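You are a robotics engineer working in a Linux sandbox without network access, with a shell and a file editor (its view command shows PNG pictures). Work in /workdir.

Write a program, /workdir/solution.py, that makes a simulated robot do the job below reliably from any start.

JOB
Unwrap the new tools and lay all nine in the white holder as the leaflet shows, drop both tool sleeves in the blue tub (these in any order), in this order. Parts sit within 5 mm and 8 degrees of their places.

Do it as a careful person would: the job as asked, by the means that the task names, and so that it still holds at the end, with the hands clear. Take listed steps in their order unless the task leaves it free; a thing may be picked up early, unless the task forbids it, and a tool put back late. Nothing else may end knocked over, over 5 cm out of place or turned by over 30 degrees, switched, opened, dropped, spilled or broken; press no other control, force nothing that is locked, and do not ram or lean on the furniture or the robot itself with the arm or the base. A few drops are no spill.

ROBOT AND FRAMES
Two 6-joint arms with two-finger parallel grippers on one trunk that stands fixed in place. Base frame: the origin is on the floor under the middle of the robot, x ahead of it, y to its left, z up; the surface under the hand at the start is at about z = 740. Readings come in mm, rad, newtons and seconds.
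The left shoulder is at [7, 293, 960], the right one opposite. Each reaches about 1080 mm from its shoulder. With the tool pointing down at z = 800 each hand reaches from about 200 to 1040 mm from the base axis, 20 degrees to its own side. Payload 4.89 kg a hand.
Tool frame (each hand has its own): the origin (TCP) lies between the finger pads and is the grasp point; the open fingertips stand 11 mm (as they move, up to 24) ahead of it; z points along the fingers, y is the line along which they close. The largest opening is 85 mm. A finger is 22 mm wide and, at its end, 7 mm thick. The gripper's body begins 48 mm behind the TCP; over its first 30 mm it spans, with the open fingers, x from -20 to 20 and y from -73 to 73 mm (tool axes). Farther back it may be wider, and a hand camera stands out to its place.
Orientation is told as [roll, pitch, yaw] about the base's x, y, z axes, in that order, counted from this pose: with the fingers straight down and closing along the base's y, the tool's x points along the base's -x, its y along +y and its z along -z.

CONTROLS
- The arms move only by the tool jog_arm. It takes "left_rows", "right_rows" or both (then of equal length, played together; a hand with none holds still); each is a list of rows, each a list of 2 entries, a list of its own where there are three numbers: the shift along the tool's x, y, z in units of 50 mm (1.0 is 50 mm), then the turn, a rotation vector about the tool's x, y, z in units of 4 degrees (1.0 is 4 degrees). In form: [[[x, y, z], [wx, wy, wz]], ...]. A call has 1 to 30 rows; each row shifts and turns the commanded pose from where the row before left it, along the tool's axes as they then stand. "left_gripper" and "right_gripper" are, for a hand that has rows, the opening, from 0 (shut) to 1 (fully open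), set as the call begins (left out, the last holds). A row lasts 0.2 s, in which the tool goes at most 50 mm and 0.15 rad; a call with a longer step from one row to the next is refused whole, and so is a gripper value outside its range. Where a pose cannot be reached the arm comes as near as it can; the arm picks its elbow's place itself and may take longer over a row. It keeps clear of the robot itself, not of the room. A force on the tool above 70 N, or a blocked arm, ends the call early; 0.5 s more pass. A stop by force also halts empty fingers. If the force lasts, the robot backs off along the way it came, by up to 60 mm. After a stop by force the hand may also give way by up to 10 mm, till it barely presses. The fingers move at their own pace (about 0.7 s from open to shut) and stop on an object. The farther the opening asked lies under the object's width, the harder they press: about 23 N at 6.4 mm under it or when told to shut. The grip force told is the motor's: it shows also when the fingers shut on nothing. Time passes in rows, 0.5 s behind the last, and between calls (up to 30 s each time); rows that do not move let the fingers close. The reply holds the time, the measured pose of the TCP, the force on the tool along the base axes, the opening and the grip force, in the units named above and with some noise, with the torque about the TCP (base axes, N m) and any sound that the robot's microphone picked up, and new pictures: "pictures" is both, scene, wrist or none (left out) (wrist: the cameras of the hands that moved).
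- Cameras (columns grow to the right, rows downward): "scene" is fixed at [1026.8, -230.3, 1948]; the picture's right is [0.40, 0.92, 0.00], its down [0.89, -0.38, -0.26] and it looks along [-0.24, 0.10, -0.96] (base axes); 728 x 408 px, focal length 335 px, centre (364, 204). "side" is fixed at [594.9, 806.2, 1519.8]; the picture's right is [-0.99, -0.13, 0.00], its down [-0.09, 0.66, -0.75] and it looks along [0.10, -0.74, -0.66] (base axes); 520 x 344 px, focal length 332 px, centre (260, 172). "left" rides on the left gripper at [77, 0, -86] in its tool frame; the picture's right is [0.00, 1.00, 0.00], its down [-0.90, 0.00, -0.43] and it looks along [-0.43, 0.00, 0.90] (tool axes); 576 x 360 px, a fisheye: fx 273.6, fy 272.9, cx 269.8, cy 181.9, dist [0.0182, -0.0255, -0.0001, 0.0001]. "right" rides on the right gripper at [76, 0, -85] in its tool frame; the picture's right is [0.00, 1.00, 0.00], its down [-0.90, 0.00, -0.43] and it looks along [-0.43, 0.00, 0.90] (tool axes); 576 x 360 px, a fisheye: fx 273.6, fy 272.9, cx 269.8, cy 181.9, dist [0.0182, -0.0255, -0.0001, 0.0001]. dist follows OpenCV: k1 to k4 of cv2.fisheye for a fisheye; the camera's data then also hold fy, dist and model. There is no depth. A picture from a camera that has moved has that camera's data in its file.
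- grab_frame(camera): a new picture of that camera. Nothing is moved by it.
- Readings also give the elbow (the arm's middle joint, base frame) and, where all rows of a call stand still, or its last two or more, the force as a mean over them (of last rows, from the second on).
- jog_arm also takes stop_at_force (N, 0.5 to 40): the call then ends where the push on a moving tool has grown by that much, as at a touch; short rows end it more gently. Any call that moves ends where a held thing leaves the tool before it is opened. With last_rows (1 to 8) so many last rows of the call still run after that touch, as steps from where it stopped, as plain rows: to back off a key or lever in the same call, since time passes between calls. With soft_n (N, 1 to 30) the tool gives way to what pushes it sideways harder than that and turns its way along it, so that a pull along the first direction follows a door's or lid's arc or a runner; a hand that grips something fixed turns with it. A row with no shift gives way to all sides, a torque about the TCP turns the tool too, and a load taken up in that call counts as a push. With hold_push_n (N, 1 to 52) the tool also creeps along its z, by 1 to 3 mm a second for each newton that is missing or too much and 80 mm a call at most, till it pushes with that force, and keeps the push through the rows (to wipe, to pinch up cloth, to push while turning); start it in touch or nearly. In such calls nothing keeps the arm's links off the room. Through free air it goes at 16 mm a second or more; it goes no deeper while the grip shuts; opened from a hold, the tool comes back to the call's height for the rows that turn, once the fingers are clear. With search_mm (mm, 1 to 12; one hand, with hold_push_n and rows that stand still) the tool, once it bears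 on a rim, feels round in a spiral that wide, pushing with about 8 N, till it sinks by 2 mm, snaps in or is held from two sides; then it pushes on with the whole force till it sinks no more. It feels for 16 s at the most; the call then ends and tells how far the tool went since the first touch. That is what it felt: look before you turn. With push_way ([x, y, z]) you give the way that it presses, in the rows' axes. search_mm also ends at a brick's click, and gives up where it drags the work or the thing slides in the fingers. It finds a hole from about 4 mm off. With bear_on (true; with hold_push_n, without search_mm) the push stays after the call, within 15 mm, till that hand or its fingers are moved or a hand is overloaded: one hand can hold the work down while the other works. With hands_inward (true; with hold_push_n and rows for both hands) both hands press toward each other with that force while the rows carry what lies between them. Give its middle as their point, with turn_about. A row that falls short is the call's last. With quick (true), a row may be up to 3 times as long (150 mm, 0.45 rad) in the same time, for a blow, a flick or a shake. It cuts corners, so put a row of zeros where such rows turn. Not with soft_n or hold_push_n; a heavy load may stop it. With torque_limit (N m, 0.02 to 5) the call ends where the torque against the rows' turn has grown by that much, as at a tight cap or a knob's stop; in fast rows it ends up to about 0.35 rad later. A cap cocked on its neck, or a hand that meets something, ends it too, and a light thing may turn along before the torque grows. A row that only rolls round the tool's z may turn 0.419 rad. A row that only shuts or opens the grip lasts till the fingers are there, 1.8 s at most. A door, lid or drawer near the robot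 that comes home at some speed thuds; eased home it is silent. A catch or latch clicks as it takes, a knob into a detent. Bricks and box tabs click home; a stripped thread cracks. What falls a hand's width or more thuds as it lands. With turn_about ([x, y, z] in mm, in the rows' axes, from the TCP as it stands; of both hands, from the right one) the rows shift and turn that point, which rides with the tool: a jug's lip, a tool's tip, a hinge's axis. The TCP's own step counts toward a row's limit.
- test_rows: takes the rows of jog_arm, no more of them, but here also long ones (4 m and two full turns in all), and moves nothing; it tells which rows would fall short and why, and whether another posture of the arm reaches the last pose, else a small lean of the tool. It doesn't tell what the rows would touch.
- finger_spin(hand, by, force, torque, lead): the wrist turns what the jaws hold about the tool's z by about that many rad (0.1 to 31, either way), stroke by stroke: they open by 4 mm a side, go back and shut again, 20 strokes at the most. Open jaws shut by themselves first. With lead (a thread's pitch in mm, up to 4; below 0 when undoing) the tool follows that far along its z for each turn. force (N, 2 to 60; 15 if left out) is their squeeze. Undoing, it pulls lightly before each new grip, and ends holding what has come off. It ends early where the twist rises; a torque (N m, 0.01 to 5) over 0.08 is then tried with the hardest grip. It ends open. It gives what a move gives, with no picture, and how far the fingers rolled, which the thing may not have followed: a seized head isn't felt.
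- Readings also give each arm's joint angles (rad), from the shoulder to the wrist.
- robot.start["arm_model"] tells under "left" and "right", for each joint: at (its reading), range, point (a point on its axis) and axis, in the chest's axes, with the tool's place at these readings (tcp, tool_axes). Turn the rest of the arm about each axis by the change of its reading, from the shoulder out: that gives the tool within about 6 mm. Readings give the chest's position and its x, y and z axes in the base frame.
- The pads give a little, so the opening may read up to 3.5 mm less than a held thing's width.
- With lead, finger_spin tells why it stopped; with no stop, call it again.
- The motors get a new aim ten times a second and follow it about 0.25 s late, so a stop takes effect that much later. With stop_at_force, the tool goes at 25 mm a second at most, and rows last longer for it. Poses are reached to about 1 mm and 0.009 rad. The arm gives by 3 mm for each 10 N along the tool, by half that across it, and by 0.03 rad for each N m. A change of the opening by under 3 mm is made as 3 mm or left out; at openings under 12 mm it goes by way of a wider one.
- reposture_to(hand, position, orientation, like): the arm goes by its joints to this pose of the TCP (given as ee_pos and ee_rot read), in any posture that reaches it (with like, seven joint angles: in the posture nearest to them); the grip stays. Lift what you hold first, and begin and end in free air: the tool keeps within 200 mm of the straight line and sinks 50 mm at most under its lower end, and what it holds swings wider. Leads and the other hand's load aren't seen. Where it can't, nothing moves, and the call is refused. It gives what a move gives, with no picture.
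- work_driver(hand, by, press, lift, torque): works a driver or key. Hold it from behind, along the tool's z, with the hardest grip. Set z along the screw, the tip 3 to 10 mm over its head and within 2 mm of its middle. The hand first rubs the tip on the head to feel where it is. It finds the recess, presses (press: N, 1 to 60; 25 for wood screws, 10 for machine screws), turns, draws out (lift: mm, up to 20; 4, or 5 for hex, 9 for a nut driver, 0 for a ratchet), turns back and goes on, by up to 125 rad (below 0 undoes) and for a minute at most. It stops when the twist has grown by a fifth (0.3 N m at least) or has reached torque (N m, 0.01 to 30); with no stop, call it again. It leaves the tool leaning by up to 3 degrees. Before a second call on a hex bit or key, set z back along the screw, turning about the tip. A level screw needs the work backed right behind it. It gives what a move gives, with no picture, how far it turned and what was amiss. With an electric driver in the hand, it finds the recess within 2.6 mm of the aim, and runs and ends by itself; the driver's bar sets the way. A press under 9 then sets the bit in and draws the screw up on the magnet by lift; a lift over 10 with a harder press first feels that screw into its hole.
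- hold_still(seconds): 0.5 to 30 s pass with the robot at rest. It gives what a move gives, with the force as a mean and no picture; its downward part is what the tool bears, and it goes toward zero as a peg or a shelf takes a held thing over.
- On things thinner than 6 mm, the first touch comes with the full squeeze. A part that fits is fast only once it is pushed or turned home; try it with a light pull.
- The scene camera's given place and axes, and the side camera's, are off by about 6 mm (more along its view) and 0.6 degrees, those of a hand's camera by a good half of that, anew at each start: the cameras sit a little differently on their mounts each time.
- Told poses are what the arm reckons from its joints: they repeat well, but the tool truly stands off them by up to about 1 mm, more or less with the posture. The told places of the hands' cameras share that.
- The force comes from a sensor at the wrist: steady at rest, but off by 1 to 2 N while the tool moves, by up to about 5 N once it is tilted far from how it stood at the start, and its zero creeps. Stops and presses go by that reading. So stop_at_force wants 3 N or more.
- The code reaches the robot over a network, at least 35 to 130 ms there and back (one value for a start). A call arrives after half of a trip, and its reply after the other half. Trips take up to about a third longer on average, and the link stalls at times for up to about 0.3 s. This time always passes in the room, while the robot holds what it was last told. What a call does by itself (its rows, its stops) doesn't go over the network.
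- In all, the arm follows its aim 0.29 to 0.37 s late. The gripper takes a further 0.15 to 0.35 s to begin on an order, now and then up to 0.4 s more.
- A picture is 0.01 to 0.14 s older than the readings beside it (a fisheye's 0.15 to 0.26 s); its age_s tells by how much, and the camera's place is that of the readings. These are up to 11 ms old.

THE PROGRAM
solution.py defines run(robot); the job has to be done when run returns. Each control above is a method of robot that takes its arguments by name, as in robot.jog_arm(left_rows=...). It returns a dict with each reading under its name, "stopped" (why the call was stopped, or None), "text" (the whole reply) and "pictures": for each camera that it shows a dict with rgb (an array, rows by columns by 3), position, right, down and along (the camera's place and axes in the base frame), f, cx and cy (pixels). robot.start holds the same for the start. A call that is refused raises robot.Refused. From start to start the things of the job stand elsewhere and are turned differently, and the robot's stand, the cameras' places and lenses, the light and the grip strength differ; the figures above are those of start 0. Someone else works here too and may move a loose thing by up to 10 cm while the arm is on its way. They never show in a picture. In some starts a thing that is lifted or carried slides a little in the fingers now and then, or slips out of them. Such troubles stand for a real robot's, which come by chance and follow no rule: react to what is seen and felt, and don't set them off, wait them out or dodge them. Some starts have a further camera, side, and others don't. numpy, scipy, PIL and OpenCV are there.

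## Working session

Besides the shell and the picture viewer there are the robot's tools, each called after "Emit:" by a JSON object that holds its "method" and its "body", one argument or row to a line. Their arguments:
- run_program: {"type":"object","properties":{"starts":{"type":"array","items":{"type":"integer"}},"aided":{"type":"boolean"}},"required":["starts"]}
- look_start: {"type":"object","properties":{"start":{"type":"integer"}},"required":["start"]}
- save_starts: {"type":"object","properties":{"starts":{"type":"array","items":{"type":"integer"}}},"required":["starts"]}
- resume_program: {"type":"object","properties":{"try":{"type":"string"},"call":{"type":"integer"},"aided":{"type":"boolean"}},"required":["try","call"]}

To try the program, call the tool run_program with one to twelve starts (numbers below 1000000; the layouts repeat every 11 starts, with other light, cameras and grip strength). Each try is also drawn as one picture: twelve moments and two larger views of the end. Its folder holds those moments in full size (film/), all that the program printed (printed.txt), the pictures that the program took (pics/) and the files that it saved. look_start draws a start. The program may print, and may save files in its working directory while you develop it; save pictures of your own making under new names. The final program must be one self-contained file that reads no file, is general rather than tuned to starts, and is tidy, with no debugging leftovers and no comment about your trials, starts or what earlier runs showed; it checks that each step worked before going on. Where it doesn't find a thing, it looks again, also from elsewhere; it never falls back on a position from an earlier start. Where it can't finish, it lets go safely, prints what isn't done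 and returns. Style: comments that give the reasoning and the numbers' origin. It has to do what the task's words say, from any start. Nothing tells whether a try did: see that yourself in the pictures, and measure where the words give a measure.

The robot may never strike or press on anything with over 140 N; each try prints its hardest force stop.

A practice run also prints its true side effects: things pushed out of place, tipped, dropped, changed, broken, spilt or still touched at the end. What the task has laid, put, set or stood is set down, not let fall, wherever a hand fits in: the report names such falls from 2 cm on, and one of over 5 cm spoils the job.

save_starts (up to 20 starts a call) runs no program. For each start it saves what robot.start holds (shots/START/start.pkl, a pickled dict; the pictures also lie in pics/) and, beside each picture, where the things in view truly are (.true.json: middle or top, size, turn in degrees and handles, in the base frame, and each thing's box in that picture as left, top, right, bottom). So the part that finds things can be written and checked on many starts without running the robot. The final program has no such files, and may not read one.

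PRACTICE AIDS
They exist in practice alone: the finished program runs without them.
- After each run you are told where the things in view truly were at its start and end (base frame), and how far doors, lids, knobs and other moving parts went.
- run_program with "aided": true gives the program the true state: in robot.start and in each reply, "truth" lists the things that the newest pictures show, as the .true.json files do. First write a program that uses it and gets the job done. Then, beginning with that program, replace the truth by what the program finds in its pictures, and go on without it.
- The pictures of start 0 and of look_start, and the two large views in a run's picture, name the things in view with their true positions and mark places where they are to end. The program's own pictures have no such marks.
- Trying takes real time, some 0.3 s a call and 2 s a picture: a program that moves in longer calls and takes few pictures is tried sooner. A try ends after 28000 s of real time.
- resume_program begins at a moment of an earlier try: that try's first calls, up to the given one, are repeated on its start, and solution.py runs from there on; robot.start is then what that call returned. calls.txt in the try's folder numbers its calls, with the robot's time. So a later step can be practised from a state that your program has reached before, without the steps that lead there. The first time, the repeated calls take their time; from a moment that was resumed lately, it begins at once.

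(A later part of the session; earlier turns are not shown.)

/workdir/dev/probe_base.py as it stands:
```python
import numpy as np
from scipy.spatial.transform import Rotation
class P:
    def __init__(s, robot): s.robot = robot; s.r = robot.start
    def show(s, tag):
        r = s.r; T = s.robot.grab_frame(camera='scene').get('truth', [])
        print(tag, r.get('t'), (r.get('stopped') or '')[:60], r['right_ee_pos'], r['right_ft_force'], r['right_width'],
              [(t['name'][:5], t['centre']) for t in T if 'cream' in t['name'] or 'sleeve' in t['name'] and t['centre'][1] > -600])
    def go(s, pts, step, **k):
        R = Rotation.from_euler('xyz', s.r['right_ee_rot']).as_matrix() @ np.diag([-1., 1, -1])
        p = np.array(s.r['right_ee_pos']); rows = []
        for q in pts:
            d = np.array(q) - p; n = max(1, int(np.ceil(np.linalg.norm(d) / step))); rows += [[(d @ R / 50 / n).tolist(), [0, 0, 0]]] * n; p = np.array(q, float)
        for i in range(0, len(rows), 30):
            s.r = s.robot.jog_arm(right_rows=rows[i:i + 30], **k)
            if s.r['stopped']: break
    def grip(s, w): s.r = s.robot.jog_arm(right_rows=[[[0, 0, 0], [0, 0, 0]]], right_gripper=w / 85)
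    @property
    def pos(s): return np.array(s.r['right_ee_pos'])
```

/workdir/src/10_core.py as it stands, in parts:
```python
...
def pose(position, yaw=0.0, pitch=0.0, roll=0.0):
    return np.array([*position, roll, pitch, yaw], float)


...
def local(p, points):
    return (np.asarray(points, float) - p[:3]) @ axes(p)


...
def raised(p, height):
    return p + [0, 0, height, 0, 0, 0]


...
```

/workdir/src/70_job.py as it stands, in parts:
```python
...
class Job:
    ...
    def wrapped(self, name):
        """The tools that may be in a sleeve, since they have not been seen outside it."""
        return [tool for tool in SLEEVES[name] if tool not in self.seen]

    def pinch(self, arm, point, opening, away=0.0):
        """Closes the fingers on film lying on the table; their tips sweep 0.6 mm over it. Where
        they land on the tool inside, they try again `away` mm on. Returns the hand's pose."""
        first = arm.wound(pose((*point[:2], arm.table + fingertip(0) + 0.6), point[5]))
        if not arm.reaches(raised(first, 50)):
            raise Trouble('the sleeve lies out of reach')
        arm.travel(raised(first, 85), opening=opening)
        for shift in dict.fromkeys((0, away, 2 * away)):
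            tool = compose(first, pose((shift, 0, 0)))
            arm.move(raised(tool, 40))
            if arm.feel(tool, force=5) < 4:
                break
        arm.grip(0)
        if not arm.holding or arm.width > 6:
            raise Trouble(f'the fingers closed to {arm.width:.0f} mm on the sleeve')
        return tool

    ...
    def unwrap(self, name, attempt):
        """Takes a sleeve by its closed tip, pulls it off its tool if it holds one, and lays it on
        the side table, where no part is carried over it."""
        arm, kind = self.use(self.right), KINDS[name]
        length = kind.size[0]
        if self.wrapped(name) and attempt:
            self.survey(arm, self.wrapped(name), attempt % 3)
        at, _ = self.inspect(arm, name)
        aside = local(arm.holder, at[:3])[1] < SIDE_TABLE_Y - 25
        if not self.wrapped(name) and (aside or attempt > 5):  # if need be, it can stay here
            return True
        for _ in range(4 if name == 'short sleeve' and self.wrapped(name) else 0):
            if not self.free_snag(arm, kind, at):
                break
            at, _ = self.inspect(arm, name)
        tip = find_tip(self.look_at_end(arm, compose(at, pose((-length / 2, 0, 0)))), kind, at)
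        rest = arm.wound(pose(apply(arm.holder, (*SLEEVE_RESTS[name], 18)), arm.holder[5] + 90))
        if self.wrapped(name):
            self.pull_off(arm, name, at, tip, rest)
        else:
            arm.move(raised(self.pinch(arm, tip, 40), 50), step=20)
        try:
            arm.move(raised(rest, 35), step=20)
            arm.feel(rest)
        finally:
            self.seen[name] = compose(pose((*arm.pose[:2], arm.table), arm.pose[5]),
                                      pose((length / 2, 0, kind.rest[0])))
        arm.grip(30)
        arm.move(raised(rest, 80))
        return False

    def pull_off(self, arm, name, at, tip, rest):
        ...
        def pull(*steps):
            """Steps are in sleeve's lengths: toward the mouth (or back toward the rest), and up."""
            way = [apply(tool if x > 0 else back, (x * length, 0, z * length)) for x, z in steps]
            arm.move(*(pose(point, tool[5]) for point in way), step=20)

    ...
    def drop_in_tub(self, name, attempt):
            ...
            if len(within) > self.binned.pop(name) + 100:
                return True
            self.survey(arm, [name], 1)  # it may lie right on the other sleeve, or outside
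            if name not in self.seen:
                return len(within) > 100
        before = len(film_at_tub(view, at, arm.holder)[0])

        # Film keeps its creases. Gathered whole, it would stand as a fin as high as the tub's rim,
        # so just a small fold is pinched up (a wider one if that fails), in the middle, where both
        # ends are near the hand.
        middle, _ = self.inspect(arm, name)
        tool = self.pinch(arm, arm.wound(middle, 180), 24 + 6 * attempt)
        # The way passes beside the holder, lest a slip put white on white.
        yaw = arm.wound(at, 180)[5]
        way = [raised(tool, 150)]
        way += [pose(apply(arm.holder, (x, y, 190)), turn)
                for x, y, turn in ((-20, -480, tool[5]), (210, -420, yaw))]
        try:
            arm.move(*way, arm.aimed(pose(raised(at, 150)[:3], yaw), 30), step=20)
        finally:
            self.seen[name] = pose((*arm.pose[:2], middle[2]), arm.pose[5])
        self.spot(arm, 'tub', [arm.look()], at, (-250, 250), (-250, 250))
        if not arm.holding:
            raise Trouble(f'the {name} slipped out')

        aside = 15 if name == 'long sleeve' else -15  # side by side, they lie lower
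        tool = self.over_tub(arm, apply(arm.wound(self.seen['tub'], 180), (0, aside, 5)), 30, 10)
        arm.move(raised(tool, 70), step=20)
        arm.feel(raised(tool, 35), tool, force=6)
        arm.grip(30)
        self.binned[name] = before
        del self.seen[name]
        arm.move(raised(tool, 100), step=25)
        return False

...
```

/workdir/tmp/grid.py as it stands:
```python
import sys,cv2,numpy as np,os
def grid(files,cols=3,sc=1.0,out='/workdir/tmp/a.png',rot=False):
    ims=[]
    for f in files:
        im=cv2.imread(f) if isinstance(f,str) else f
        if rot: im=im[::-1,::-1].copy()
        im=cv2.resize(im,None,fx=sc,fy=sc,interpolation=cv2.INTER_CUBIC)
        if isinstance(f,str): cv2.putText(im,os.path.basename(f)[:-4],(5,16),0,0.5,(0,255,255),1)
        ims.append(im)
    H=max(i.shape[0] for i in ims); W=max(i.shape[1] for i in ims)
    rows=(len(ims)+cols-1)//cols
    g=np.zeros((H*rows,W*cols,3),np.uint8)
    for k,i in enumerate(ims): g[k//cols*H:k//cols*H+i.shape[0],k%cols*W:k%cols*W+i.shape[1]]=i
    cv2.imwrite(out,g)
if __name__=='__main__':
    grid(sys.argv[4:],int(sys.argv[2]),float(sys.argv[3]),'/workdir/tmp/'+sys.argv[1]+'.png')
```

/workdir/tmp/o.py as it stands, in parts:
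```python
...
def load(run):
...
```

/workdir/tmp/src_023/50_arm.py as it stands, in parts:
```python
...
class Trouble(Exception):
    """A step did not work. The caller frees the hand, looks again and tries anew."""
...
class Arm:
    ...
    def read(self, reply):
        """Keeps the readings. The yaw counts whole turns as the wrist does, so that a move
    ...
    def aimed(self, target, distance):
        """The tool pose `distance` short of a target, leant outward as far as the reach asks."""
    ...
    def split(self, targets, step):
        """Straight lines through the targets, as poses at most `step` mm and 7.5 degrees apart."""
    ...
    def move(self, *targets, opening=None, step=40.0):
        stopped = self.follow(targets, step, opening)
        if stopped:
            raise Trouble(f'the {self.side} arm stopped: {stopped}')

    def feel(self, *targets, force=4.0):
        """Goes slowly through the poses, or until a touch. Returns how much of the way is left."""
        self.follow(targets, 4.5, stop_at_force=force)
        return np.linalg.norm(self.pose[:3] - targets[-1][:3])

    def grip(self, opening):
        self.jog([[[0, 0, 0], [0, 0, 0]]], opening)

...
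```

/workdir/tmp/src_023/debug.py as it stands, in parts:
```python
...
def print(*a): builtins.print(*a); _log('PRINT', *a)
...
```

Emit:
{"method": "resume_program", "body": {
  "try": "023_start1005",
  "call": 297,
  "aided": true
}}

```text
start 1005: the program ran to its end; ended at 491 s after 11 calls; force stops 0; side effects: none; picture: runs/026_start1005/film.png
truly, at the start (base frame, mm): blue-handled pot brush middle [505.0, 470.0, 754.0], turned 88.0 degrees; green-handled pot brush middle [617.0, 519.0, 754.0], turned 89.0 degrees; orange-handled pot brush middle [807.0, 458.0, 754.0], turned 95.0 degrees; gravy ladle middle [513.0, -342.0, 746.0], turned 90.0 degrees; cream basting brush middle [615.0, -307.0, 746.0], turned 85.0 degrees; red basting brush middle [698.0, -314.0, 746.0], turned 91.0 degrees; teal vegetable brush middle [929.0, -277.0, 752.0], turned 167.0 degrees; teal vegetable brush middle [791.0, -356.0, 752.0], turned 78.0 degrees; teal vegetable brush middle [738.0, -458.0, 752.0], turned -88.0 degrees; tool sleeve middle [513.0, -355.0, 746.0]; blue tub middle [936.0, -146.0, 777.0], turned -176.0 degrees; tool sleeve middle [613.0, -325.0, 745.0]; tea towel middle [792.0, -618.0, 760.0], its own corners [[904.0, -693.0, 769.0], [904.0, -544.0, 745.0], [691.0, -544.0, 745.0], [682.0, -689.0, 764.0]], 25% lying open; white towel tub middle [793.0, -620.0, 765.0], turned -90.0 degrees
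truly, at the end (base frame, mm): blue-handled pot brush middle [505.0, 470.0, 754.0], turned 88.0 degrees; green-handled pot brush middle [617.0, 519.0, 754.0], turned 89.0 degrees; orange-handled pot brush middle [807.0, 458.0, 754.0], turned 95.0 degrees; gravy ladle middle [513.0, -351.0, 746.0], turned 90.0 degrees; cream basting brush middle [617.0, -271.0, 746.0], turned 88.0 degrees; red basting brush middle [698.0, -314.0, 746.0], turned 91.0 degrees; teal vegetable brush middle [929.0, -277.0, 752.0], turned 167.0 degrees; teal vegetable brush middle [791.0, -356.0, 752.0], turned 78.0 degrees; teal vegetable brush middle [738.0, -458.0, 752.0], turned -88.0 degrees; tool sleeve middle [478.0, -808.0, 750.0]; blue tub middle [936.0, -146.0, 777.0], turned -176.0 degrees; tool sleeve middle [581.0, -331.0, 755.0]; tea towel middle [792.0, -618.0, 760.0], its own corners [[904.0, -693.0, 769.0], [904.0, -544.0, 745.0], [691.0, -544.0, 745.0], [682.0, -689.0, 764.0]], 25% lying open; white towel tub middle [793.0, -620.0, 765.0], turned -90.0 degrees
start 476.0 stopped in row 19 (right hand): the held thing left the tool [612.0, -407.5, 928.3] [0.2, -1.1, 0.6] 0.0 [('cream', [617.0, -271.0, 746.0]), ('tool ', [610.0, -301.0, 877.0])]
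back 478.6  [611.7, -369.7, 938.5] [-0.2, -1.6, 0.0] 0.0 [('cream', [617.0, -271.0, 746.0]), ('tool ', [610.0, -301.0, 877.0])]
back 481.0 stopped in row 8 (right hand): the force on the tool changed [611.8, -345.0, 943.9] [0.3, -1.3, 0.8] 0.0 [('cream', [617.0, -271.0, 746.0]), ('tool ', [610.0, -301.0, 876.0])]
back 484.0  [612.9, -299.9, 952.9] [0.3, -0.8, 0.7] 0.0 [('cream', [617.0, -271.0, 746.0]), ('tool ', [581.0, -331.0, 755.0])]
back 487.0  [612.4, -330.8, 915.2] [0.3, -0.3, 0.6] 0.0 [('cream', [617.0, -271.0, 746.0]), ('tool ', [581.0, -331.0, 755.0])]
back 490.4  [611.7, -369.8, 871.9] [-0.3, 0.0, 1.3] 0.0 [('cream', [617.0, -271.0, 746.0]), ('tool ', [581.0, -331.0, 755.0])]
```

```bash
cd /workdir && cat dev/probe_base.py > solution.py; cat >> solution.py <<'EOF'
def run(robot):
    p = P(robot); p.show('start'); t0 = p.pos
    p.grip(0); p.show('grip')
    p.go([t0 + (0, 35.6, 106.8), t0 + (0, 106.8, 186.9)], 20); p.show('pull')
    p.grip(40); p.go([t0 + (0, 6, 40)], 30); p.go([t0 + (0, 6, 0)], 4.5, stop_at_force=5); p.grip(0); p.show('deeper')
    p.go([t0 + (0, 41.6, 106.8), t0 + (0, 112.8, 186.9)], 20); p.show('pull')
EOF
```

```text
(no output)
```

Emit:
{"method": "resume_program", "body": {
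  "try": "023_start1005",
  "call": 100,
  "aided": true
}}

```text
start 1005: the program ran to its end; ended at 180 s after 12 calls; force stops 0; side effects: none; picture: runs/027_start1005/film.png
truly, at the start (base frame, mm): blue-handled pot brush middle [505.0, 470.0, 754.0], turned 88.0 degrees; green-handled pot brush middle [617.0, 519.0, 754.0], turned 89.0 degrees; orange-handled pot brush middle [807.0, 458.0, 754.0], turned 95.0 degrees; gravy ladle middle [513.0, -342.0, 746.0], turned 90.0 degrees; cream basting brush middle [615.0, -307.0, 746.0], turned 85.0 degrees; red basting brush middle [698.0, -314.0, 746.0], turned 91.0 degrees; teal vegetable brush middle [929.0, -277.0, 752.0], turned 167.0 degrees; teal vegetable brush middle [791.0, -356.0, 752.0], turned 78.0 degrees; teal vegetable brush middle [738.0, -458.0, 752.0], turned -88.0 degrees; tool sleeve middle [513.0, -355.0, 746.0]; blue tub middle [936.0, -146.0, 777.0], turned -176.0 degrees; tool sleeve middle [613.0, -325.0, 745.0]; tea towel middle [792.0, -618.0, 760.0], its own corners [[904.0, -693.0, 769.0], [904.0, -544.0, 745.0], [691.0, -544.0, 745.0], [682.0, -689.0, 764.0]], 25% lying open; white towel tub middle [793.0, -620.0, 765.0], turned -90.0 degrees
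truly, at the end (base frame, mm): blue-handled pot brush middle [505.0, 470.0, 754.0], turned 88.0 degrees; green-handled pot brush middle [617.0, 519.0, 754.0], turned 89.0 degrees; orange-handled pot brush middle [807.0, 458.0, 754.0], turned 95.0 degrees; gravy ladle middle [513.0, -351.0, 746.0], turned 90.0 degrees; cream basting brush middle [614.0, -273.0, 746.0], turned 82.0 degrees; red basting brush middle [698.0, -314.0, 746.0], turned 91.0 degrees; teal vegetable brush middle [929.0, -277.0, 752.0], turned 167.0 degrees; teal vegetable brush middle [791.0, -356.0, 752.0], turned 78.0 degrees; teal vegetable brush middle [738.0, -458.0, 752.0], turned -88.0 degrees; tool sleeve middle [478.0, -808.0, 750.0]; blue tub middle [936.0, -146.0, 777.0], turned -176.0 degrees; tool sleeve middle [573.0, -331.0, 756.0]; tea towel middle [792.0, -618.0, 760.0], its own corners [[904.0, -693.0, 769.0], [904.0, -544.0, 745.0], [691.0, -544.0, 745.0], [682.0, -689.0, 764.0]], 25% lying open; white towel tub middle [793.0, -620.0, 765.0], turned -90.0 degrees
start 164.3  [614.6, -409.1, 765.3] [0.5, -0.7, 1.4] 40.7 [('cream', [615.0, -307.0, 746.0]), ('tool ', [613.0, -325.0, 745.0])]
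grip 165.9  [614.6, -409.1, 765.5] [0.4, -0.7, 2.1] 1.5 [('cream', [616.0, -309.0, 747.0]), ('tool ', [614.0, -327.0, 747.0])]
pull 169.1  [613.2, -302.2, 952.1] [0.5, -1.2, 0.0] 1.5 [('cream', [614.0, -273.0, 746.0]), ('tool ', [608.0, -282.0, 877.0])]
deeper 176.8  [615.2, -403.2, 766.1] [0.6, -0.4, 1.2] 0.0 [('cream', [614.0, -273.0, 746.0]), ('tool ', [573.0, -331.0, 756.0])]
pull 180.0  [614.8, -295.3, 951.9] [-0.1, -1.1, 0.5] 0.0 [('cream', [614.0, -273.0, 746.0]), ('tool ', [573.0, -331.0, 756.0])]
```

```bash
cd /workdir && python3 - <<'EOF'
def sub(path, old, new):
    s=open(path).read(); assert s.count(old)==1, (path, old, s.count(old)); open(path,'w').write(s.replace(old,new))
A='src/50_arm.py'; J='src/70_job.py'
sub(A,'''    def grip(self, opening):
''','''    def drag(self, *targets):
        """Moves slowly with film in the fingers. Film that slips out may stay up where it was, so
        the hand then feels its way back by 200 mm, and brings it down before a fast move can."""
        way = [self.pose] + self.split(targets, 20)
        try:
            self.move(*targets, step=20)
        except Trouble:
            passed = np.argmin([np.linalg.norm(tool[:3] - self.pose[:3]) for tool in way])
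            back = [tool for tool in way[passed::-1][:10] if tool[2] > self.table + 70]
            if back and not self.holding:
                self.feel(*back)
            raise

    def grip(self, opening):
''')
sub(J,'''            arm.move(raised(self.pinch(arm, tip, 40), 50), step=20)
        try:
            arm.move(raised(rest, 35), step=20)
''','''            arm.drag(raised(self.pinch(arm, tip, 40), 50))
        try:
            arm.drag(raised(rest, 35))
''')
sub(J,"arm.move(*(pose(point, tool[5]) for point in way), step=20)","arm.drag(*(pose(point, tool[5]) for point in way))")
sub(J,'''            arm.move(*way, arm.aimed(pose(raised(at, 150)[:3], yaw), 30), step=20)
''','''            arm.drag(*way, arm.aimed(pose(raised(at, 150)[:3], yaw), 30))
''')
sub(J,'''        arm.move(raised(tool, 70), step=20)
        arm.feel(raised(tool, 35), tool, force=6)
''','''        arm.drag(raised(tool, 70))
        arm.feel(raised(tool, 35), tool, force=6)
''')
sub(J,'''    def pinch(self, arm, point, opening, away=0.0):
        """Closes the fingers on film lying on the table; their tips sweep 0.6 mm over it. Where
        they land on the tool inside, they try again `away` mm on. Returns the hand's pose."""
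''','''    def pinch(self, arm, point, opening, away=0.0, thickest=6):
        """Closes the fingers on film lying on the table; their tips sweep 0.6 mm over it. Where
        they land on the tool inside, they try again `away` mm on. What is thicker than `thickest`
        is taken to be a tool. Returns the hand's pose."""
''')
sub(J,"arm.width > 6:\n            raise Trouble(f'the fingers closed","arm.width > thickest:\n            raise Trouble(f'the fingers closed")
sub(J,'''        # so just a small fold is pinched up (a wider one if that fails), in the middle, where both
        # ends are near the hand.
''','''        # so just a small fold is pinched up (a wider one if that fails), in the middle, where both
        # ends are near the hand. A crumpled sleeve makes a thick wad.
''')
sub(J,"24 + 6 * attempt)","24 + 6 * attempt, thickest=20)")
sub(J,'''        aside = local(arm.holder, at[:3])[1] < SIDE_TABLE_Y - 25
        if not self.wrapped(name) and (aside or attempt > 5):  # if need be, it can stay here
            return True
''','''        if not self.wrapped(name) and local(arm.holder, at[:3])[1] < SIDE_TABLE_Y - 25:
            return True
''')
EOF
cat dev/t_sleeves.py; ./mk.sh final; awk 'length>100' solution.py | wc -l; diff -r tmp/src_023 src | grep -c '^[<>]'
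```

```text
def print(*a): _log('PRINT', *a)
def _work(self):
    self.find_holder()
    for arm in self.arms: self.persist(self.calibrate, arm)
    self.survey(self.right, ['tub', *list(PLACES)[3:], *SLEEVES], 0)
    self.persist(self.unwrap, 'short sleeve', 10)
    self.inspect(self.right, 'cream basting brush')
    _log('RESULT', [(t['centre'], t.get('yaw'), t.get('tilt')) for t in _S['truth'] if 'cream' in t['name']])
    self.persist(self.drop_in_tub, 'short sleeve')
Job.work = _work
1549 solution.py
0
37
```

```bash
cd /workdir && python3 - <<'EOF'
exec(open('solution.py').read())
a=Arm.__new__(Arm); a.holder=pose((600,0,750)); a.shut=True
for stop_at,width in (((612,-407,928),0.0),((612,-400,800),0.0),((612,-407,928),1.5)):
    a.pose=pose((614,-409,765),90); a.width=1.5
    def mv(*t,step): a.pose=pose(stop_at,90); a.width=width; raise Trouble('left the tool')
    a.move=mv; a.feel=lambda *t: print(' feel',[np.round(x[1:3]).tolist() for x in t])
    try: a.drag(*(pose((614,-409+x*178,765+z*178),90) for x,z in [(0.2,0.6),(0.6,1.05),(-0.1,0.9),(-0.55,0.47),(-0.95,0.35)]))
    except Trouble as e: print(stop_at,width,e)
EOF
rm -rf tmp/src_028; cp -r src tmp/src_028; cp solution.py tmp/solution_028.py
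python3 -c "print([s%11 for s in [*range(2002,2013),2022]])"
```

```text
 feel [[-409.0, 929.0], [-391.0, 933.0], [-373.0, 937.0], [-356.0, 940.0], [-338.0, 944.0], [-320.0, 948.0], [-302.0, 952.0], [-314.0, 939.0], [-326.0, 925.0], [-338.0, 912.0]]
(612, -407, 928) 0.0 left the tool
(612, -400, 800) 0.0 left the tool
(612, -407, 928) 1.5 left the tool
[0, 1, 2, 3, 4, 5, 6, 7, 8, 9, 10, 9]
```

Emit:
{"method": "run_program", "body": {
  "starts": [2002,2003,2004,2005,2006,2007,2008,2009,2010,2011,2012,2022],
  "aided": false
}}

```text
start 2002: the program ran to its end; ended at 852 s after 523 calls; force stops 0; side effects: none; picture: runs/028_start2002/film.png
truly, at the start (base frame, mm): blue-handled pot brush middle [620.0, 331.0, 754.0], turned 87.0 degrees; green-handled pot brush middle [740.0, 350.0, 754.0], turned 90.0 degrees; orange-handled pot brush middle [881.0, 369.0, 754.0], turned 84.0 degrees; gravy ladle middle [613.0, -492.0, 746.0], turned 90.0 degrees; cream basting brush middle [709.0, -440.0, 746.0], turned 89.0 degrees; red basting brush middle [785.0, -510.0, 746.0], turned 84.0 degrees; teal vegetable brush middle [941.0, -345.0, 752.0], turned 175.0 degrees; teal vegetable brush middle [895.0, -474.0, 752.0], turned -117.0 degrees; teal vegetable brush middle [1063.0, -536.0, 752.0], turned 40.0 degrees; tool sleeve middle [613.0, -505.0, 746.0]; blue tub middle [1054.0, -187.0, 777.0], turned -163.0 degrees; tool sleeve middle [713.0, -474.0, 746.0]
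truly, at the end (base frame, mm): blue-handled pot brush middle [709.0, 66.0, 766.0], turned 0.0 degrees; green-handled pot brush middle [709.0, -30.0, 766.0], turned 0.0 degrees; orange-handled pot brush middle [708.0, 162.0, 766.0], turned 0.0 degrees; gravy ladle middle [699.0, -117.0, 770.0], turned 0.0 degrees; cream basting brush middle [732.0, -244.0, 763.0], turned 0.0 degrees; red basting brush middle [732.0, -183.0, 763.0], turned 0.0 degrees; teal vegetable brush middle [795.0, -309.0, 762.0], turned 180.0 degrees; teal vegetable brush middle [616.0, -308.0, 762.0], turned 180.0 degrees; teal vegetable brush middle [705.0, -308.0, 762.0], turned 0.0 degrees; tool sleeve middle [1069.0, -168.0, 755.0]; blue tub middle [1054.0, -187.0, 777.0], turned -163.0 degrees; tool sleeve middle [1071.0, -201.0, 764.0]
Trying again: the right arm stopped: stopped in row 6 (right hand): the held thing left the tool; the commanded pose is now the measured one
All done.

start 2003: the program ran to its end; ended at 792 s after 503 calls; force stops 0; side effects: none; picture: runs/028_start2003/film.png
truly, at the start (base frame, mm): blue-handled pot brush middle [567.0, 490.0, 754.0], turned 89.0 degrees; green-handled pot brush middle [684.0, 519.0, 754.0], turned 82.0 degrees; orange-handled pot brush middle [810.0, 521.0, 754.0], turned 87.0 degrees; gravy ladle middle [563.0, -343.0, 746.0], turned 90.0 degrees; red basting brush middle [738.0, -344.0, 746.0], turned 84.0 degrees; teal vegetable brush middle [841.0, -271.0, 752.0], turned 25.0 degrees; teal vegetable brush middle [920.0, -479.0, 752.0], turned 164.0 degrees; teal vegetable brush middle [749.0, -471.0, 752.0], turned -178.0 degrees; tool sleeve middle [563.0, -355.0, 746.0]; blue tub middle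 [1020.0, -62.0, 777.0], turned -12.0 degrees; tool sleeve middle [663.0, -325.0, 745.0]; tea towel middle [841.0, -618.0, 760.0], its own corners [[954.0, -693.0, 769.0], [954.0, -544.0, 745.0], [740.0, -544.0, 745.0], [732.0, -689.0, 764.0]], 25% lying open; white towel tub middle [843.0, -620.0, 765.0], turned -90.0 degrees
truly, at the end (base frame, mm): blue-handled pot brush middle [659.0, 214.0, 766.0], turned 0.0 degrees; green-handled pot brush middle [660.0, 119.0, 766.0], turned 0.0 degrees; orange-handled pot brush middle [659.0, 311.0, 766.0], turned 1.0 degrees; gravy ladle middle [649.0, 33.0, 770.0], turned 0.0 degrees; cream basting brush middle [684.0, -95.0, 763.0], turned 0.0 degrees; red basting brush middle [682.0, -33.0, 763.0], turned 0.0 degrees; teal vegetable brush middle [566.0, -158.0, 762.0], turned -1.0 degrees; teal vegetable brush middle [654.0, -159.0, 762.0], turned 180.0 degrees; teal vegetable brush middle [743.0, -159.0, 762.0], turned 180.0 degrees; tool sleeve middle [1035.0, -41.0, 755.0]; blue tub middle [1020.0, -62.0, 777.0], turned -12.0 degrees; tool sleeve middle [1032.0, -79.0, 763.0]; tea towel middle [841.0, -618.0, 760.0], its own corners [[954.0, -693.0, 769.0], [954.0, -544.0, 745.0], [740.0, -544.0, 745.0], [732.0, -689.0, 764.0]], 25% lying open
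Trying again: the right arm stopped: stopped in row 5 (right hand): the held thing left the tool; the commanded pose is now the measured one
All done.

start 2004: the program ran to its end; ended at 839 s after 518 calls; force stops 0; side effects: none; picture: runs/028_start2004/film.png
truly, at the start (base frame, mm): blue-handled pot brush middle [611.0, 526.0, 754.0], turned 98.0 degrees; green-handled pot brush middle [729.0, 492.0, 754.0], turned 89.0 degrees; orange-handled pot brush middle [853.0, 483.0, 754.0], turned 86.0 degrees; gravy ladle middle [613.0, -342.0, 746.0], turned 90.0 degrees; cream basting brush middle [712.0, -301.0, 746.0], turned 86.0 degrees; red basting brush middle [828.0, -292.0, 746.0], turned 77.0 degrees; teal vegetable brush middle [1009.0, -241.0, 752.0], turned -53.0 degrees; teal vegetable brush middle [936.0, -418.0, 752.0], turned -29.0 degrees; teal vegetable brush middle [767.0, -450.0, 752.0], turned 169.0 degrees; tool sleeve middle [613.0, -355.0, 746.0]; blue tub middle [931.0, -37.0, 777.0], turned -90.0 degrees; tool sleeve middle [713.0, -324.0, 745.0]
truly, at the end (base frame, mm): blue-handled pot brush middle [709.0, 215.0, 766.0], turned 0.0 degrees; green-handled pot brush middle [708.0, 119.0, 766.0], turned 0.0 degrees; orange-handled pot brush middle [708.0, 311.0, 766.0], turned 0.0 degrees; gravy ladle middle [698.0, 34.0, 770.0], turned 0.0 degrees; cream basting brush middle [732.0, -94.0, 763.0], turned 0.0 degrees; red basting brush middle [732.0, -33.0, 763.0], turned 0.0 degrees; teal vegetable brush middle [616.0, -158.0, 762.0], turned 0.0 degrees; teal vegetable brush middle [704.0, -158.0, 762.0], turned 0.0 degrees; teal vegetable brush middle [794.0, -159.0, 762.0], turned 180.0 degrees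; tool sleeve middle [914.0, -18.0, 760.0]; blue tub middle [931.0, -37.0, 777.0], turned -90.0 degrees; tool sleeve middle [951.0, -28.0, 757.0]
Trying again: the right arm stopped: stopped in row 19 (right hand): the held thing left the tool; the commanded pose is now the measured one
Trying again: the right arm stopped: stopped in row 7 (right hand): the held thing left the tool; the commanded pose is now the measured one
All done.

start 2005: the program ran to its end; ended at 774 s after 484 calls; force stops 0; side effects: none; picture: runs/028_start2005/film.png
truly, at the start (base frame, mm): blue-handled pot brush middle [673.0, 592.0, 754.0], turned 88.0 degrees; green-handled pot brush middle [786.0, 546.0, 754.0], turned 84.0 degrees; orange-handled pot brush middle [917.0, 496.0, 754.0], turned 85.0 degrees; gravy ladle middle [663.0, -292.0, 746.0], turned 90.0 degrees; cream basting brush middle [902.0, -432.0, 746.0], turned 8.0 degrees; red basting brush middle [827.0, -248.0, 746.0], turned 87.0 degrees; teal vegetable brush middle [930.0, -197.0, 752.0], turned -174.0 degrees; teal vegetable brush middle [1024.0, -259.0, 752.0], turned 102.0 degrees; teal vegetable brush middle [1056.0, -388.0, 752.0], turned -134.0 degrees; tool sleeve middle [663.0, -305.0, 746.0]; blue tub middle [1039.0, -9.0, 777.0], turned -100.0 degrees; tool sleeve middle [763.0, -274.0, 745.0]
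truly, at the end (base frame, mm): blue-handled pot brush middle [759.0, 266.0, 766.0], turned 0.0 degrees; green-handled pot brush middle [759.0, 170.0, 766.0], turned -1.0 degrees; orange-handled pot brush middle [759.0, 362.0, 766.0], turned 0.0 degrees; gravy ladle middle [747.0, 84.0, 771.0], turned 0.0 degrees; cream basting brush middle [783.0, -45.0, 763.0], turned 0.0 degrees; red basting brush middle [782.0, 16.0, 763.0], turned 0.0 degrees; teal vegetable brush middle [843.0, -109.0, 762.0], turned -179.0 degrees; teal vegetable brush middle [755.0, -108.0, 762.0], turned -180.0 degrees; teal vegetable brush middle [666.0, -107.0, 762.0], turned -179.0 degrees; tool sleeve middle [1081.0, -44.0, 759.0]; blue tub middle [1080.0, -62.0, 777.0], turned -100.0 degrees; tool sleeve middle [1110.0, -56.0, 765.0]
All done.

start 2006: the program ran to its end; ended at 738 s after 472 calls; force stops 0; side effects: none; picture: runs/028_start2006/film.png
truly, at the start (base frame, mm): blue-handled pot brush middle [505.0, 470.0, 754.0], turned 87.0 degrees; green-handled pot brush middle [617.0, 519.0, 754.0], turned 89.0 degrees; orange-handled pot brush middle [807.0, 458.0, 754.0], turned 95.0 degrees; gravy ladle middle [513.0, -343.0, 746.0], turned 90.0 degrees; cream basting brush middle [615.0, -307.0, 746.0], turned 85.0 degrees; red basting brush middle [698.0, -315.0, 746.0], turned 91.0 degrees; teal vegetable brush middle [928.0, -278.0, 752.0], turned 166.0 degrees; teal vegetable brush middle [791.0, -356.0, 752.0], turned 78.0 degrees; teal vegetable brush middle [738.0, -458.0, 752.0], turned -88.0 degrees; tool sleeve middle [513.0, -355.0, 746.0]; blue tub middle [936.0, -147.0, 777.0], turned -176.0 degrees; tool sleeve middle [613.0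, -325.0, 745.0]
truly, at the end (base frame, mm): blue-handled pot brush middle [608.0, 215.0, 766.0], turned 0.0 degrees; green-handled pot brush middle [608.0, 119.0, 766.0], turned 0.0 degrees; orange-handled pot brush middle [608.0, 311.0, 766.0], turned 1.0 degrees; gravy ladle middle [599.0, 33.0, 770.0], turned -1.0 degrees; cream basting brush middle [633.0, -94.0, 763.0], turned 0.0 degrees; red basting brush middle [630.0, -34.0, 763.0], turned -1.0 degrees; teal vegetable brush middle [605.0, -159.0, 762.0], turned -179.0 degrees; teal vegetable brush middle [515.0, -158.0, 762.0], turned 0.0 degrees; teal vegetable brush middle [693.0, -159.0, 762.0], turned 0.0 degrees; tool sleeve middle [954.0, -130.0, 757.0]; blue tub middle [936.0, -147.0, 777.0], turned -176.0 degrees; tool sleeve middle [953.0, -164.0, 758.0]; tea towel middle [791.0, -618.0, 760.0], its own corners [[904.0, -693.0, 769.0], [904.0, -544.0, 745.0], [690.0, -544.0, 745.0], [682.0, -689.0, 764.0]], 25% lying open; white towel tub middle [793.0, -620.0, 765.0], turned -90.0 degrees
All done.

start 2007: the program ran to its end; ended at 828 s after 520 calls; force stops 0; side effects: none; picture: runs/028_start2007/film.png
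truly, at the start (base frame, mm): blue-handled pot brush middle [609.0, 498.0, 754.0], turned 94.0 degrees; green-handled pot brush middle [734.0, 533.0, 754.0], turned 98.0 degrees; orange-handled pot brush middle [849.0, 514.0, 754.0], turned 92.0 degrees; gravy ladle middle [613.0, -343.0, 746.0], turned 90.0 degrees; cream basting brush middle [744.0, -458.0, 746.0], turned -170.0 degrees; red basting brush middle [785.0, -307.0, 746.0], turned 100.0 degrees; teal vegetable brush middle [937.0, -293.0, 752.0], turned -7.0 degrees; teal vegetable brush middle [885.0, -462.0, 752.0], turned -179.0 degrees; teal vegetable brush middle [968.0, -370.0, 752.0], turned 175.0 degrees; tool sleeve middle [613.0, -355.0, 746.0]; blue tub middle [1081.0, -132.0, 777.0], turned 160.0 degrees; tool sleeve middle [713.0, -325.0, 745.0]
truly, at the end (base frame, mm): blue-handled pot brush middle [709.0, 215.0, 766.0], turned 0.0 degrees; green-handled pot brush middle [708.0, 119.0, 766.0], turned 0.0 degrees; orange-handled pot brush middle [709.0, 311.0, 766.0], turned 0.0 degrees; gravy ladle middle [698.0, 33.0, 770.0], turned 0.0 degrees; cream basting brush middle [733.0, -94.0, 763.0], turned 0.0 degrees; red basting brush middle [732.0, -33.0, 763.0], turned 0.0 degrees; teal vegetable brush middle [617.0, -158.0, 762.0], turned 0.0 degrees; teal vegetable brush middle [794.0, -159.0, 762.0], turned 180.0 degrees; teal vegetable brush middle [705.0, -159.0, 762.0], turned -180.0 degrees; tool sleeve middle [1091.0, -118.0, 753.0]; blue tub middle [1081.0, -132.0, 777.0], turned 160.0 degrees; tool sleeve middle [1080.0, -151.0, 758.0]
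Trying again: the right arm stopped: stopped in row 19 (right hand): the held thing left the tool; the commanded pose is now the measured one
Trying again: the right arm stopped: stopped in row 4 (right hand): the held thing left the tool; the commanded pose is now the measured one
All done.

start 2008: the program ran to its end; ended at 781 s after 494 calls; force stops 0; side effects: none; picture: runs/028_start2008/film.png
truly, at the start (base frame, mm): blue-handled pot brush middle [653.0, 348.0, 754.0], turned 91.0 degrees; green-handled pot brush middle [788.0, 346.0, 754.0], turned 96.0 degrees; orange-handled pot brush middle [913.0, 312.0, 754.0], turned 97.0 degrees; gravy ladle middle [663.0, -492.0, 746.0], turned 90.0 degrees; red basting brush middle [867.0, -469.0, 746.0], turned 73.0 degrees; teal vegetable brush middle [1041.0, -552.0, 752.0], turned 174.0 degrees; teal vegetable brush middle [1004.0, -437.0, 752.0], turned 172.0 degrees; teal vegetable brush middle [957.0, -554.0, 752.0], turned 96.0 degrees; tool sleeve middle [663.0, -505.0, 746.0]; blue tub middle [1112.0, -251.0, 777.0], turned -154.0 degrees; tool sleeve middle [763.0, -482.0, 745.0]
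truly, at the end (base frame, mm): blue-handled pot brush middle [759.0, 66.0, 766.0], turned 0.0 degrees; green-handled pot brush middle [758.0, -31.0, 766.0], turned 0.0 degrees; orange-handled pot brush middle [759.0, 162.0, 766.0], turned 0.0 degrees; gravy ladle middle [750.0, -117.0, 770.0], turned -1.0 degrees; cream basting brush middle [783.0, -245.0, 763.0], turned 0.0 degrees; red basting brush middle [780.0, -184.0, 763.0], turned -1.0 degrees; teal vegetable brush middle [665.0, -308.0, 762.0], turned -180.0 degrees; teal vegetable brush middle [843.0, -308.0, 762.0], turned -179.0 degrees; teal vegetable brush middle [754.0, -309.0, 762.0], turned -180.0 degrees; tool sleeve middle [1117.0, -229.0, 755.0]; blue tub middle [1112.0, -251.0, 777.0], turned -154.0 degrees; tool sleeve middle [1141.0, -265.0, 763.0]
All done.

start 2009: the program ran to its end; ended at 1166 s after 704 calls; force stops 0; side effects: none; picture: runs/028_start2009/film.png
truly, at the start (base frame, mm): blue-handled pot brush middle [662.0, 581.0, 754.0], turned 82.0 degrees; green-handled pot brush middle [784.0, 591.0, 754.0], turned 96.0 degrees; orange-handled pot brush middle [901.0, 530.0, 754.0], turned 94.0 degrees; gravy ladle middle [663.0, -293.0, 746.0], turned 90.0 degrees; cream basting brush middle [765.0, -245.0, 746.0], turned 94.0 degrees; red basting brush middle [894.0, -198.0, 746.0], turned 176.0 degrees; teal vegetable brush middle [1046.0, -199.0, 752.0], turned -36.0 degrees; teal vegetable brush middle [1021.0, -314.0, 752.0], turned 174.0 degrees; teal vegetable brush middle [890.0, -321.0, 752.0], turned -16.0 degrees; tool sleeve middle [663.0, -305.0, 746.0]; blue tub middle [982.0, -2.0, 777.0], turned -91.0 degrees; tool sleeve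 middle [762.0, -275.0, 746.0]
truly, at the end (base frame, mm): blue-handled pot brush middle [758.0, 265.0, 766.0], turned 0.0 degrees; green-handled pot brush middle [758.0, 169.0, 766.0], turned 0.0 degrees; orange-handled pot brush middle [758.0, 361.0, 766.0], turned 0.0 degrees; gravy ladle middle [749.0, 82.0, 770.0], turned 0.0 degrees; cream basting brush middle [783.0, -45.0, 763.0], turned 0.0 degrees; red basting brush middle [781.0, 16.0, 763.0], turned -1.0 degrees; teal vegetable brush middle [665.0, -108.0, 762.0], turned -1.0 degrees; teal vegetable brush middle [755.0, -109.0, 762.0], turned -180.0 degrees; teal vegetable brush middle [844.0, -109.0, 762.0], turned 0.0 degrees; tool sleeve middle [974.0, 8.0, 757.0]; blue tub middle [982.0, -2.0, 777.0], turned -91.0 degrees; tool sleeve middle [1006.0, 7.0, 760.0]
Trying again: the right arm stopped: stopped in row 6 (right hand): the held thing left the tool; the commanded pose is now the measured one
Trying again: the right arm stopped: stopped in row 6 (right hand): the held thing left the tool; the commanded pose is now the measured one
Trying again: the fingers did not get hold of the red basting brush
Trying again: the fingers did not get hold of the red basting brush
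Trying again: the fingers did not get hold of the red basting brush
Trying again: the fingers did not get hold of the red basting brush
Trying again: the fingers did not get hold of the red basting brush
Trying again: the fingers did not get hold of the red basting brush
Trying again: the fingers did not get hold of the red basting brush
All done.

start 2010: the program ran to its end; ended at 724 s after 453 calls; force stops 0; side effects: none; picture: runs/028_start2010/film.png
truly, at the start (base frame, mm): blue-handled pot brush middle [556.0, 398.0, 754.0], turned 101.0 degrees; green-handled pot brush middle [687.0, 375.0, 754.0], turned 84.0 degrees; orange-handled pot brush middle [799.0, 414.0, 754.0], turned 92.0 degrees; gravy ladle middle [563.0, -442.0, 746.0], turned 90.0 degrees; cream basting brush middle [946.0, -401.0, 746.0], turned -84.0 degrees; red basting brush middle [694.0, -562.0, 746.0], turned 16.0 degrees; teal vegetable brush middle [746.0, -371.0, 752.0], turned 176.0 degrees; teal vegetable brush middle [824.0, -467.0, 752.0], turned 26.0 degrees; teal vegetable brush middle [940.0, -554.0, 752.0], turned 54.0 degrees; tool sleeve middle [563.0, -455.0, 746.0]; blue tub middle [891.0, -165.0, 777.0], turned -93.0 degrees; tool sleeve middle [663.0, -424.0, 745.0]
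truly, at the end (base frame, mm): blue-handled pot brush middle [659.0, 116.0, 766.0], turned 0.0 degrees; green-handled pot brush middle [658.0, 20.0, 766.0], turned 0.0 degrees; orange-handled pot brush middle [659.0, 211.0, 766.0], turned 0.0 degrees; gravy ladle middle [650.0, -68.0, 770.0], turned 0.0 degrees; cream basting brush middle [682.0, -195.0, 763.0], turned 0.0 degrees; red basting brush middle [681.0, -133.0, 763.0], turned 0.0 degrees; teal vegetable brush middle [655.0, -259.0, 762.0], turned -179.0 degrees; teal vegetable brush middle [745.0, -259.0, 762.0], turned 0.0 degrees; teal vegetable brush middle [566.0, -259.0, 762.0], turned 1.0 degrees; tool sleeve middle [874.0, -141.0, 758.0]; blue tub middle [891.0, -165.0, 777.0], turned -93.0 degrees; tool sleeve middle [907.0, -156.0, 760.0]
All done.

start 2011: the program ran to its end; ended at 785 s after 486 calls; force stops 0; side effects: none; picture: runs/028_start2011/film.png
truly, at the start (base frame, mm): blue-handled pot brush middle [555.0, 376.0, 754.0], turned 86.0 degrees; green-handled pot brush middle [690.0, 386.0, 754.0], turned 89.0 degrees; orange-handled pot brush middle [812.0, 381.0, 754.0], turned 90.0 degrees; gravy ladle middle [563.0, -443.0, 746.0], turned 90.0 degrees; cream basting brush middle [667.0, -423.0, 746.0], turned 84.0 degrees; red basting brush middle [702.0, -564.0, 746.0], turned -11.0 degrees; teal vegetable brush middle [763.0, -403.0, 752.0], turned 160.0 degrees; teal vegetable brush middle [888.0, -445.0, 752.0], turned -134.0 degrees; teal vegetable brush middle [877.0, -545.0, 752.0], turned 171.0 degrees; tool sleeve middle [563.0, -455.0, 746.0]; blue tub middle [1012.0, -184.0, 777.0], turned 51.0 degrees; tool sleeve middle [665.0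, -427.0, 746.0]
truly, at the end (base frame, mm): blue-handled pot brush middle [658.0, 116.0, 766.0], turned 0.0 degrees; green-handled pot brush middle [659.0, 20.0, 766.0], turned 0.0 degrees; orange-handled pot brush middle [659.0, 212.0, 766.0], turned 0.0 degrees; gravy ladle middle [650.0, -67.0, 770.0], turned -1.0 degrees; cream basting brush middle [682.0, -195.0, 763.0], turned -1.0 degrees; red basting brush middle [681.0, -133.0, 763.0], turned 0.0 degrees; teal vegetable brush middle [743.0, -259.0, 762.0], turned -179.0 degrees; teal vegetable brush middle [565.0, -257.0, 762.0], turned 180.0 degrees; teal vegetable brush middle [654.0, -258.0, 762.0], turned -180.0 degrees; tool sleeve middle [1004.0, -165.0, 755.0]; blue tub middle [1012.0, -184.0, 777.0], turned 51.0 degrees; tool sleeve middle [1036.0, -184.0, 760.0]
All done.

start 2012: the program ran to its end; ended at 740 s after 468 calls; force stops 0; side effects: none; picture: runs/028_start2012/film.png
truly, at the start (base frame, mm): blue-handled pot brush middle [573.0, 485.0, 754.0], turned 92.0 degrees; green-handled pot brush middle [693.0, 513.0, 754.0], turned 87.0 degrees; orange-handled pot brush middle [803.0, 490.0, 754.0], turned 85.0 degrees; gravy ladle middle [563.0, -343.0, 746.0], turned 90.0 degrees; cream basting brush middle [753.0, -448.0, 746.0], turned 3.0 degrees; red basting brush middle [738.0, -313.0, 746.0], turned 86.0 degrees; teal vegetable brush middle [822.0, -247.0, 752.0], turned -82.0 degrees; teal vegetable brush middle [913.0, -248.0, 752.0], turned -164.0 degrees; teal vegetable brush middle [905.0, -444.0, 752.0], turned 102.0 degrees; tool sleeve middle [563.0, -355.0, 746.0]; blue tub middle [890.0, -55.0, 777.0], turned -90.0 degrees;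 tool sleeve middle [663.0, -325.0, 745.0]
truly, at the end (base frame, mm): blue-handled pot brush middle [658.0, 214.0, 766.0], turned -1.0 degrees; green-handled pot brush middle [658.0, 118.0, 766.0], turned -1.0 degrees; orange-handled pot brush middle [659.0, 311.0, 766.0], turned -1.0 degrees; gravy ladle middle [648.0, 33.0, 771.0], turned 0.0 degrees; cream basting brush middle [682.0, -94.0, 763.0], turned 0.0 degrees; red basting brush middle [680.0, -34.0, 763.0], turned 0.0 degrees; teal vegetable brush middle [745.0, -159.0, 762.0], turned 0.0 degrees; teal vegetable brush middle [656.0, -159.0, 762.0], turned -179.0 degrees; teal vegetable brush middle [566.0, -159.0, 762.0], turned 180.0 degrees; tool sleeve middle [869.0, -36.0, 758.0]; blue tub middle [890.0, -55.0, 777.0], turned -90.0 degrees; tool sleeve middle [901.0, -48.0, 761.0]; tea towel middle [841.0, -618.0, 760.0], its own corners [[954.0, -693.0, 769.0], [954.0, -544.0, 745.0], [740.0, -544.0, 745.0], [732.0, -689.0, 764.0]], 25% lying open
All done.

start 2022: the program ran to its end; ended at 755 s after 497 calls; force stops 0; side effects: none; picture: runs/028_start2022/film.png
truly, at the start (base frame, mm): blue-handled pot brush middle [555.0, 376.0, 754.0], turned 86.0 degrees; green-handled pot brush middle [690.0, 386.0, 754.0], turned 89.0 degrees; orange-handled pot brush middle [811.0, 381.0, 754.0], turned 90.0 degrees; gravy ladle middle [563.0, -442.0, 746.0], turned 90.0 degrees; cream basting brush middle [667.0, -422.0, 746.0], turned 84.0 degrees; red basting brush middle [702.0, -564.0, 746.0], turned -11.0 degrees; teal vegetable brush middle [764.0, -403.0, 752.0], turned 160.0 degrees; teal vegetable brush middle [888.0, -445.0, 752.0], turned -134.0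 degrees; teal vegetable brush middle [878.0, -544.0, 752.0], turned 171.0 degrees; tool sleeve middle [563.0, -455.0, 746.0]; blue tub middle [1012.0, -184.0, 777.0], turned 51.0 degrees; tool sleeve middle [665.0, -427.0, 746.0]; tool row leaflet middle [979.0, 226.0, 873.0], turned -88.0 degrees
truly, at the end (base frame, mm): blue-handled pot brush middle [659.0, 115.0, 766.0], turned 0.0 degrees; green-handled pot brush middle [659.0, 20.0, 766.0], turned 0.0 degrees; orange-handled pot brush middle [659.0, 211.0, 766.0], turned 0.0 degrees; gravy ladle middle [647.0, -67.0, 771.0], turned 1.0 degrees; cream basting brush middle [682.0, -194.0, 763.0], turned 0.0 degrees; red basting brush middle [681.0, -133.0, 763.0], turned 0.0 degrees; teal vegetable brush middle [655.0, -259.0, 762.0], turned -179.0 degrees; teal vegetable brush middle [567.0, -257.0, 762.0], turned -179.0 degrees; teal vegetable brush middle [744.0, -259.0, 762.0], turned -180.0 degrees; tool sleeve middle [1010.0, -159.0, 754.0]; blue tub middle [1012.0, -184.0, 777.0], turned 51.0 degrees; tool sleeve middle [1036.0, -182.0, 760.0]
Trying again: the right arm stopped: stopped in row 29 (right hand): the held thing left the tool; the commanded pose is now the measured one
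All done.
```

```bash
cd /workdir; cat > tmp/pics.py <<'EOF'
import json,glob,os,sys
run='/workdir/runs/'+sys.argv[1]
g=[l.split() for l in open(run+'/calls.txt') if 'grab_frame' in l]
p=[f for f in sorted(glob.glob(run+'/pics/*.json')) if not os.path.basename(f).startswith('000')]
for c,f in zip(g,p):
    d=json.load(open(f))
    if float(sys.argv[2])<float(c[1])<float(sys.argv[3]): print(f"c{c[0]} {float(c[1]):.0f}s",os.path.basename(f)[:-5],str([round(x) for x in d['position']]).replace(' ',''),end=' | ')
EOF
python3 tmp/pics.py 028_start2009 290 960
```

```text
c188 300s 220_left [764,53,993] | c196 316s 229_right [734,-683,955] | c200 324s 234_left [678,569,1066] | c203 327s 237_left [810,568,1066] | c206 331s 240_left [816,541,1064] | c209 336s 243_left [908,455,972] | c215 350s 250_left [690,361,895] | c222 359s 257_left [682,362,984] | c225 361s 261_left [707,437,983] | c228 366s 264_left [650,505,972] | c234 382s 271_left [689,267,899] | c241 391s 278_left [682,265,984] | c244 393s 281_left [707,342,983] | c247 398s 284_left [793,516,973] | c253 414s 291_left [689,170,908] | c260 423s 298_left [682,171,983] | c263 426s 301_left [707,245,982] | c267 434s 306_right [662,-361,969] | c273 449s 312_right [699,80,913] | c280 458s 320_right [671,81,994] | c283 460s 323_right [694,6,994] | c286 465s 326_right [903,-105,1018] | c289 470s 329_right [965,-230,951] | c297 486s 338_right [901,-108,1018] | c300 490s 341_right [964,-230,952] | c303 492s 344_right [971,-152,951] | c306 496s 347_right [926,-317,953] | c309 498s 350_right [940,-238,953] | c317 519s 359_right [902,-108,1019] | c320 524s 362_right [925,-316,955] | c323 526s 365_right [940,-238,954] | c330 545s 373_right [901,-105,1019] | c333 550s 376_right [927,-315,954] | c336 552s 379_right [940,-236,954] | c343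 571s 387_right [900,-107,1019] | c346 575s 390_right [926,-315,955] | c349 577s 393_right [939,-237,955] | c356 596s 401_right [900,-106,1018] | c359 601s 404_right [927,-314,953] | c362 603s 407_right [941,-237,955] | c369 622s 414_right [901,-107,1018] | c372 626s 417_right [927,-315,954] | c375 629s 421_right [941,-239,955] | c382 649s 428_right [902,-106,1018] | c385 653s 431_right [762,-305,950] | c396 682s 443_right [730,-331,952] | c402 696s 449_right [685,-46,887] | c409 704s 457_right [705,-46,968] | c412 706s 460_right [729,-120,969] | c415 712s 463_right [902,-106,1018] | c418 717s 466_right [817,-302,957] | c429 736s 477_right [816,-331,957] | c435 748s 484_right [766,-111,880] | c442 756s 491_right [766,-110,967] | c445 759s 494_right [791,-185,967] | c448 765s 497_right [901,-108,1018] | c451 770s 500_right [903,-308,936] | c462 790s 512_right [854,-368,957] | c468 806s 518_right [676,-109,881] | c475 814s 525_right [677,-110,967] | c478 817s 528_right [702,-186,968] | c481 823s 531_right [902,-108,1017] | c484 829s 535_right [923,-162,930] | c495 852s 546_right [902,-107,1018] | c498 856s 549_right [789,-212,958] | c504 870s 555_right [589,-110,880] | c511 877s 563_right [588,-109,966] | c514 879s 566_right [612,-185,967] | c518 887s 570_left [682,362,986] | c521 889s 573_left [707,437,987] | c524 892s 576_left [682,267,986] | c527 895s 579_left [708,341,988] | c530 898s 582_left [683,170,984] | c533 901s 585_left [708,245,986] | c537 911s 589_right [668,82,992] | c540 914s 592_right [697,6,993] | c543 919s 596_right [901,-107,1018] | c546 923s 599_right [927,-315,955] | c549 925s 602_right [940,-237,954] | c560 950s 613_right [901,-105,1018] | c563 955s 616_right [929,-282,950] | 
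```

```bash
cd /workdir/runs/028_start2009/pics && python3 /workdir/tmp/grid.py a 3 0.8 329_right.png 341_right.png 347_right.png 350_right.png 362_right.png 417_right.png 599_right.png 602_right.png 616_right.png; cd /workdir; python3 - <<'EOF'
L=[l.split() for l in open('runs/028_start2009/calls.txt')]
t=[float(l[1]) for l in L]
def show(a,b): print(a,' '.join(f"{L[i][3][0]}{t[i]-t[i-1]:.1f}" for i in range(a-1,b)))
for a,b in ((290,297),(310,317),(324,330),(337,343),(350,356),(376,382),(550,560)): show(a,b)
EOF
```

```text
290 j2.2 j4.5 j1.6 j1.5 j1.5 j3.7 h1.0 g0.1
310 j6.7 j4.7 j1.5 j1.7 j1.5 j3.9 h1.0 g0.0
324 j6.8 j4.3 j1.6 j1.5 j4.1 h1.0 g0.1
337 j6.8 j4.3 j1.3 j1.4 j4.1 h1.1 g0.0
350 j6.9 j4.4 j1.3 j1.5 j4.1 h1.0 g0.1
376 j7.8 j4.5 j1.0 j1.5 j4.1 h1.0 g0.1
550 j6.6 j4.4 j1.5 j1.3 j0.9 j2.2 j1.2 j1.4 j4.0 h1.1 g0.0
```

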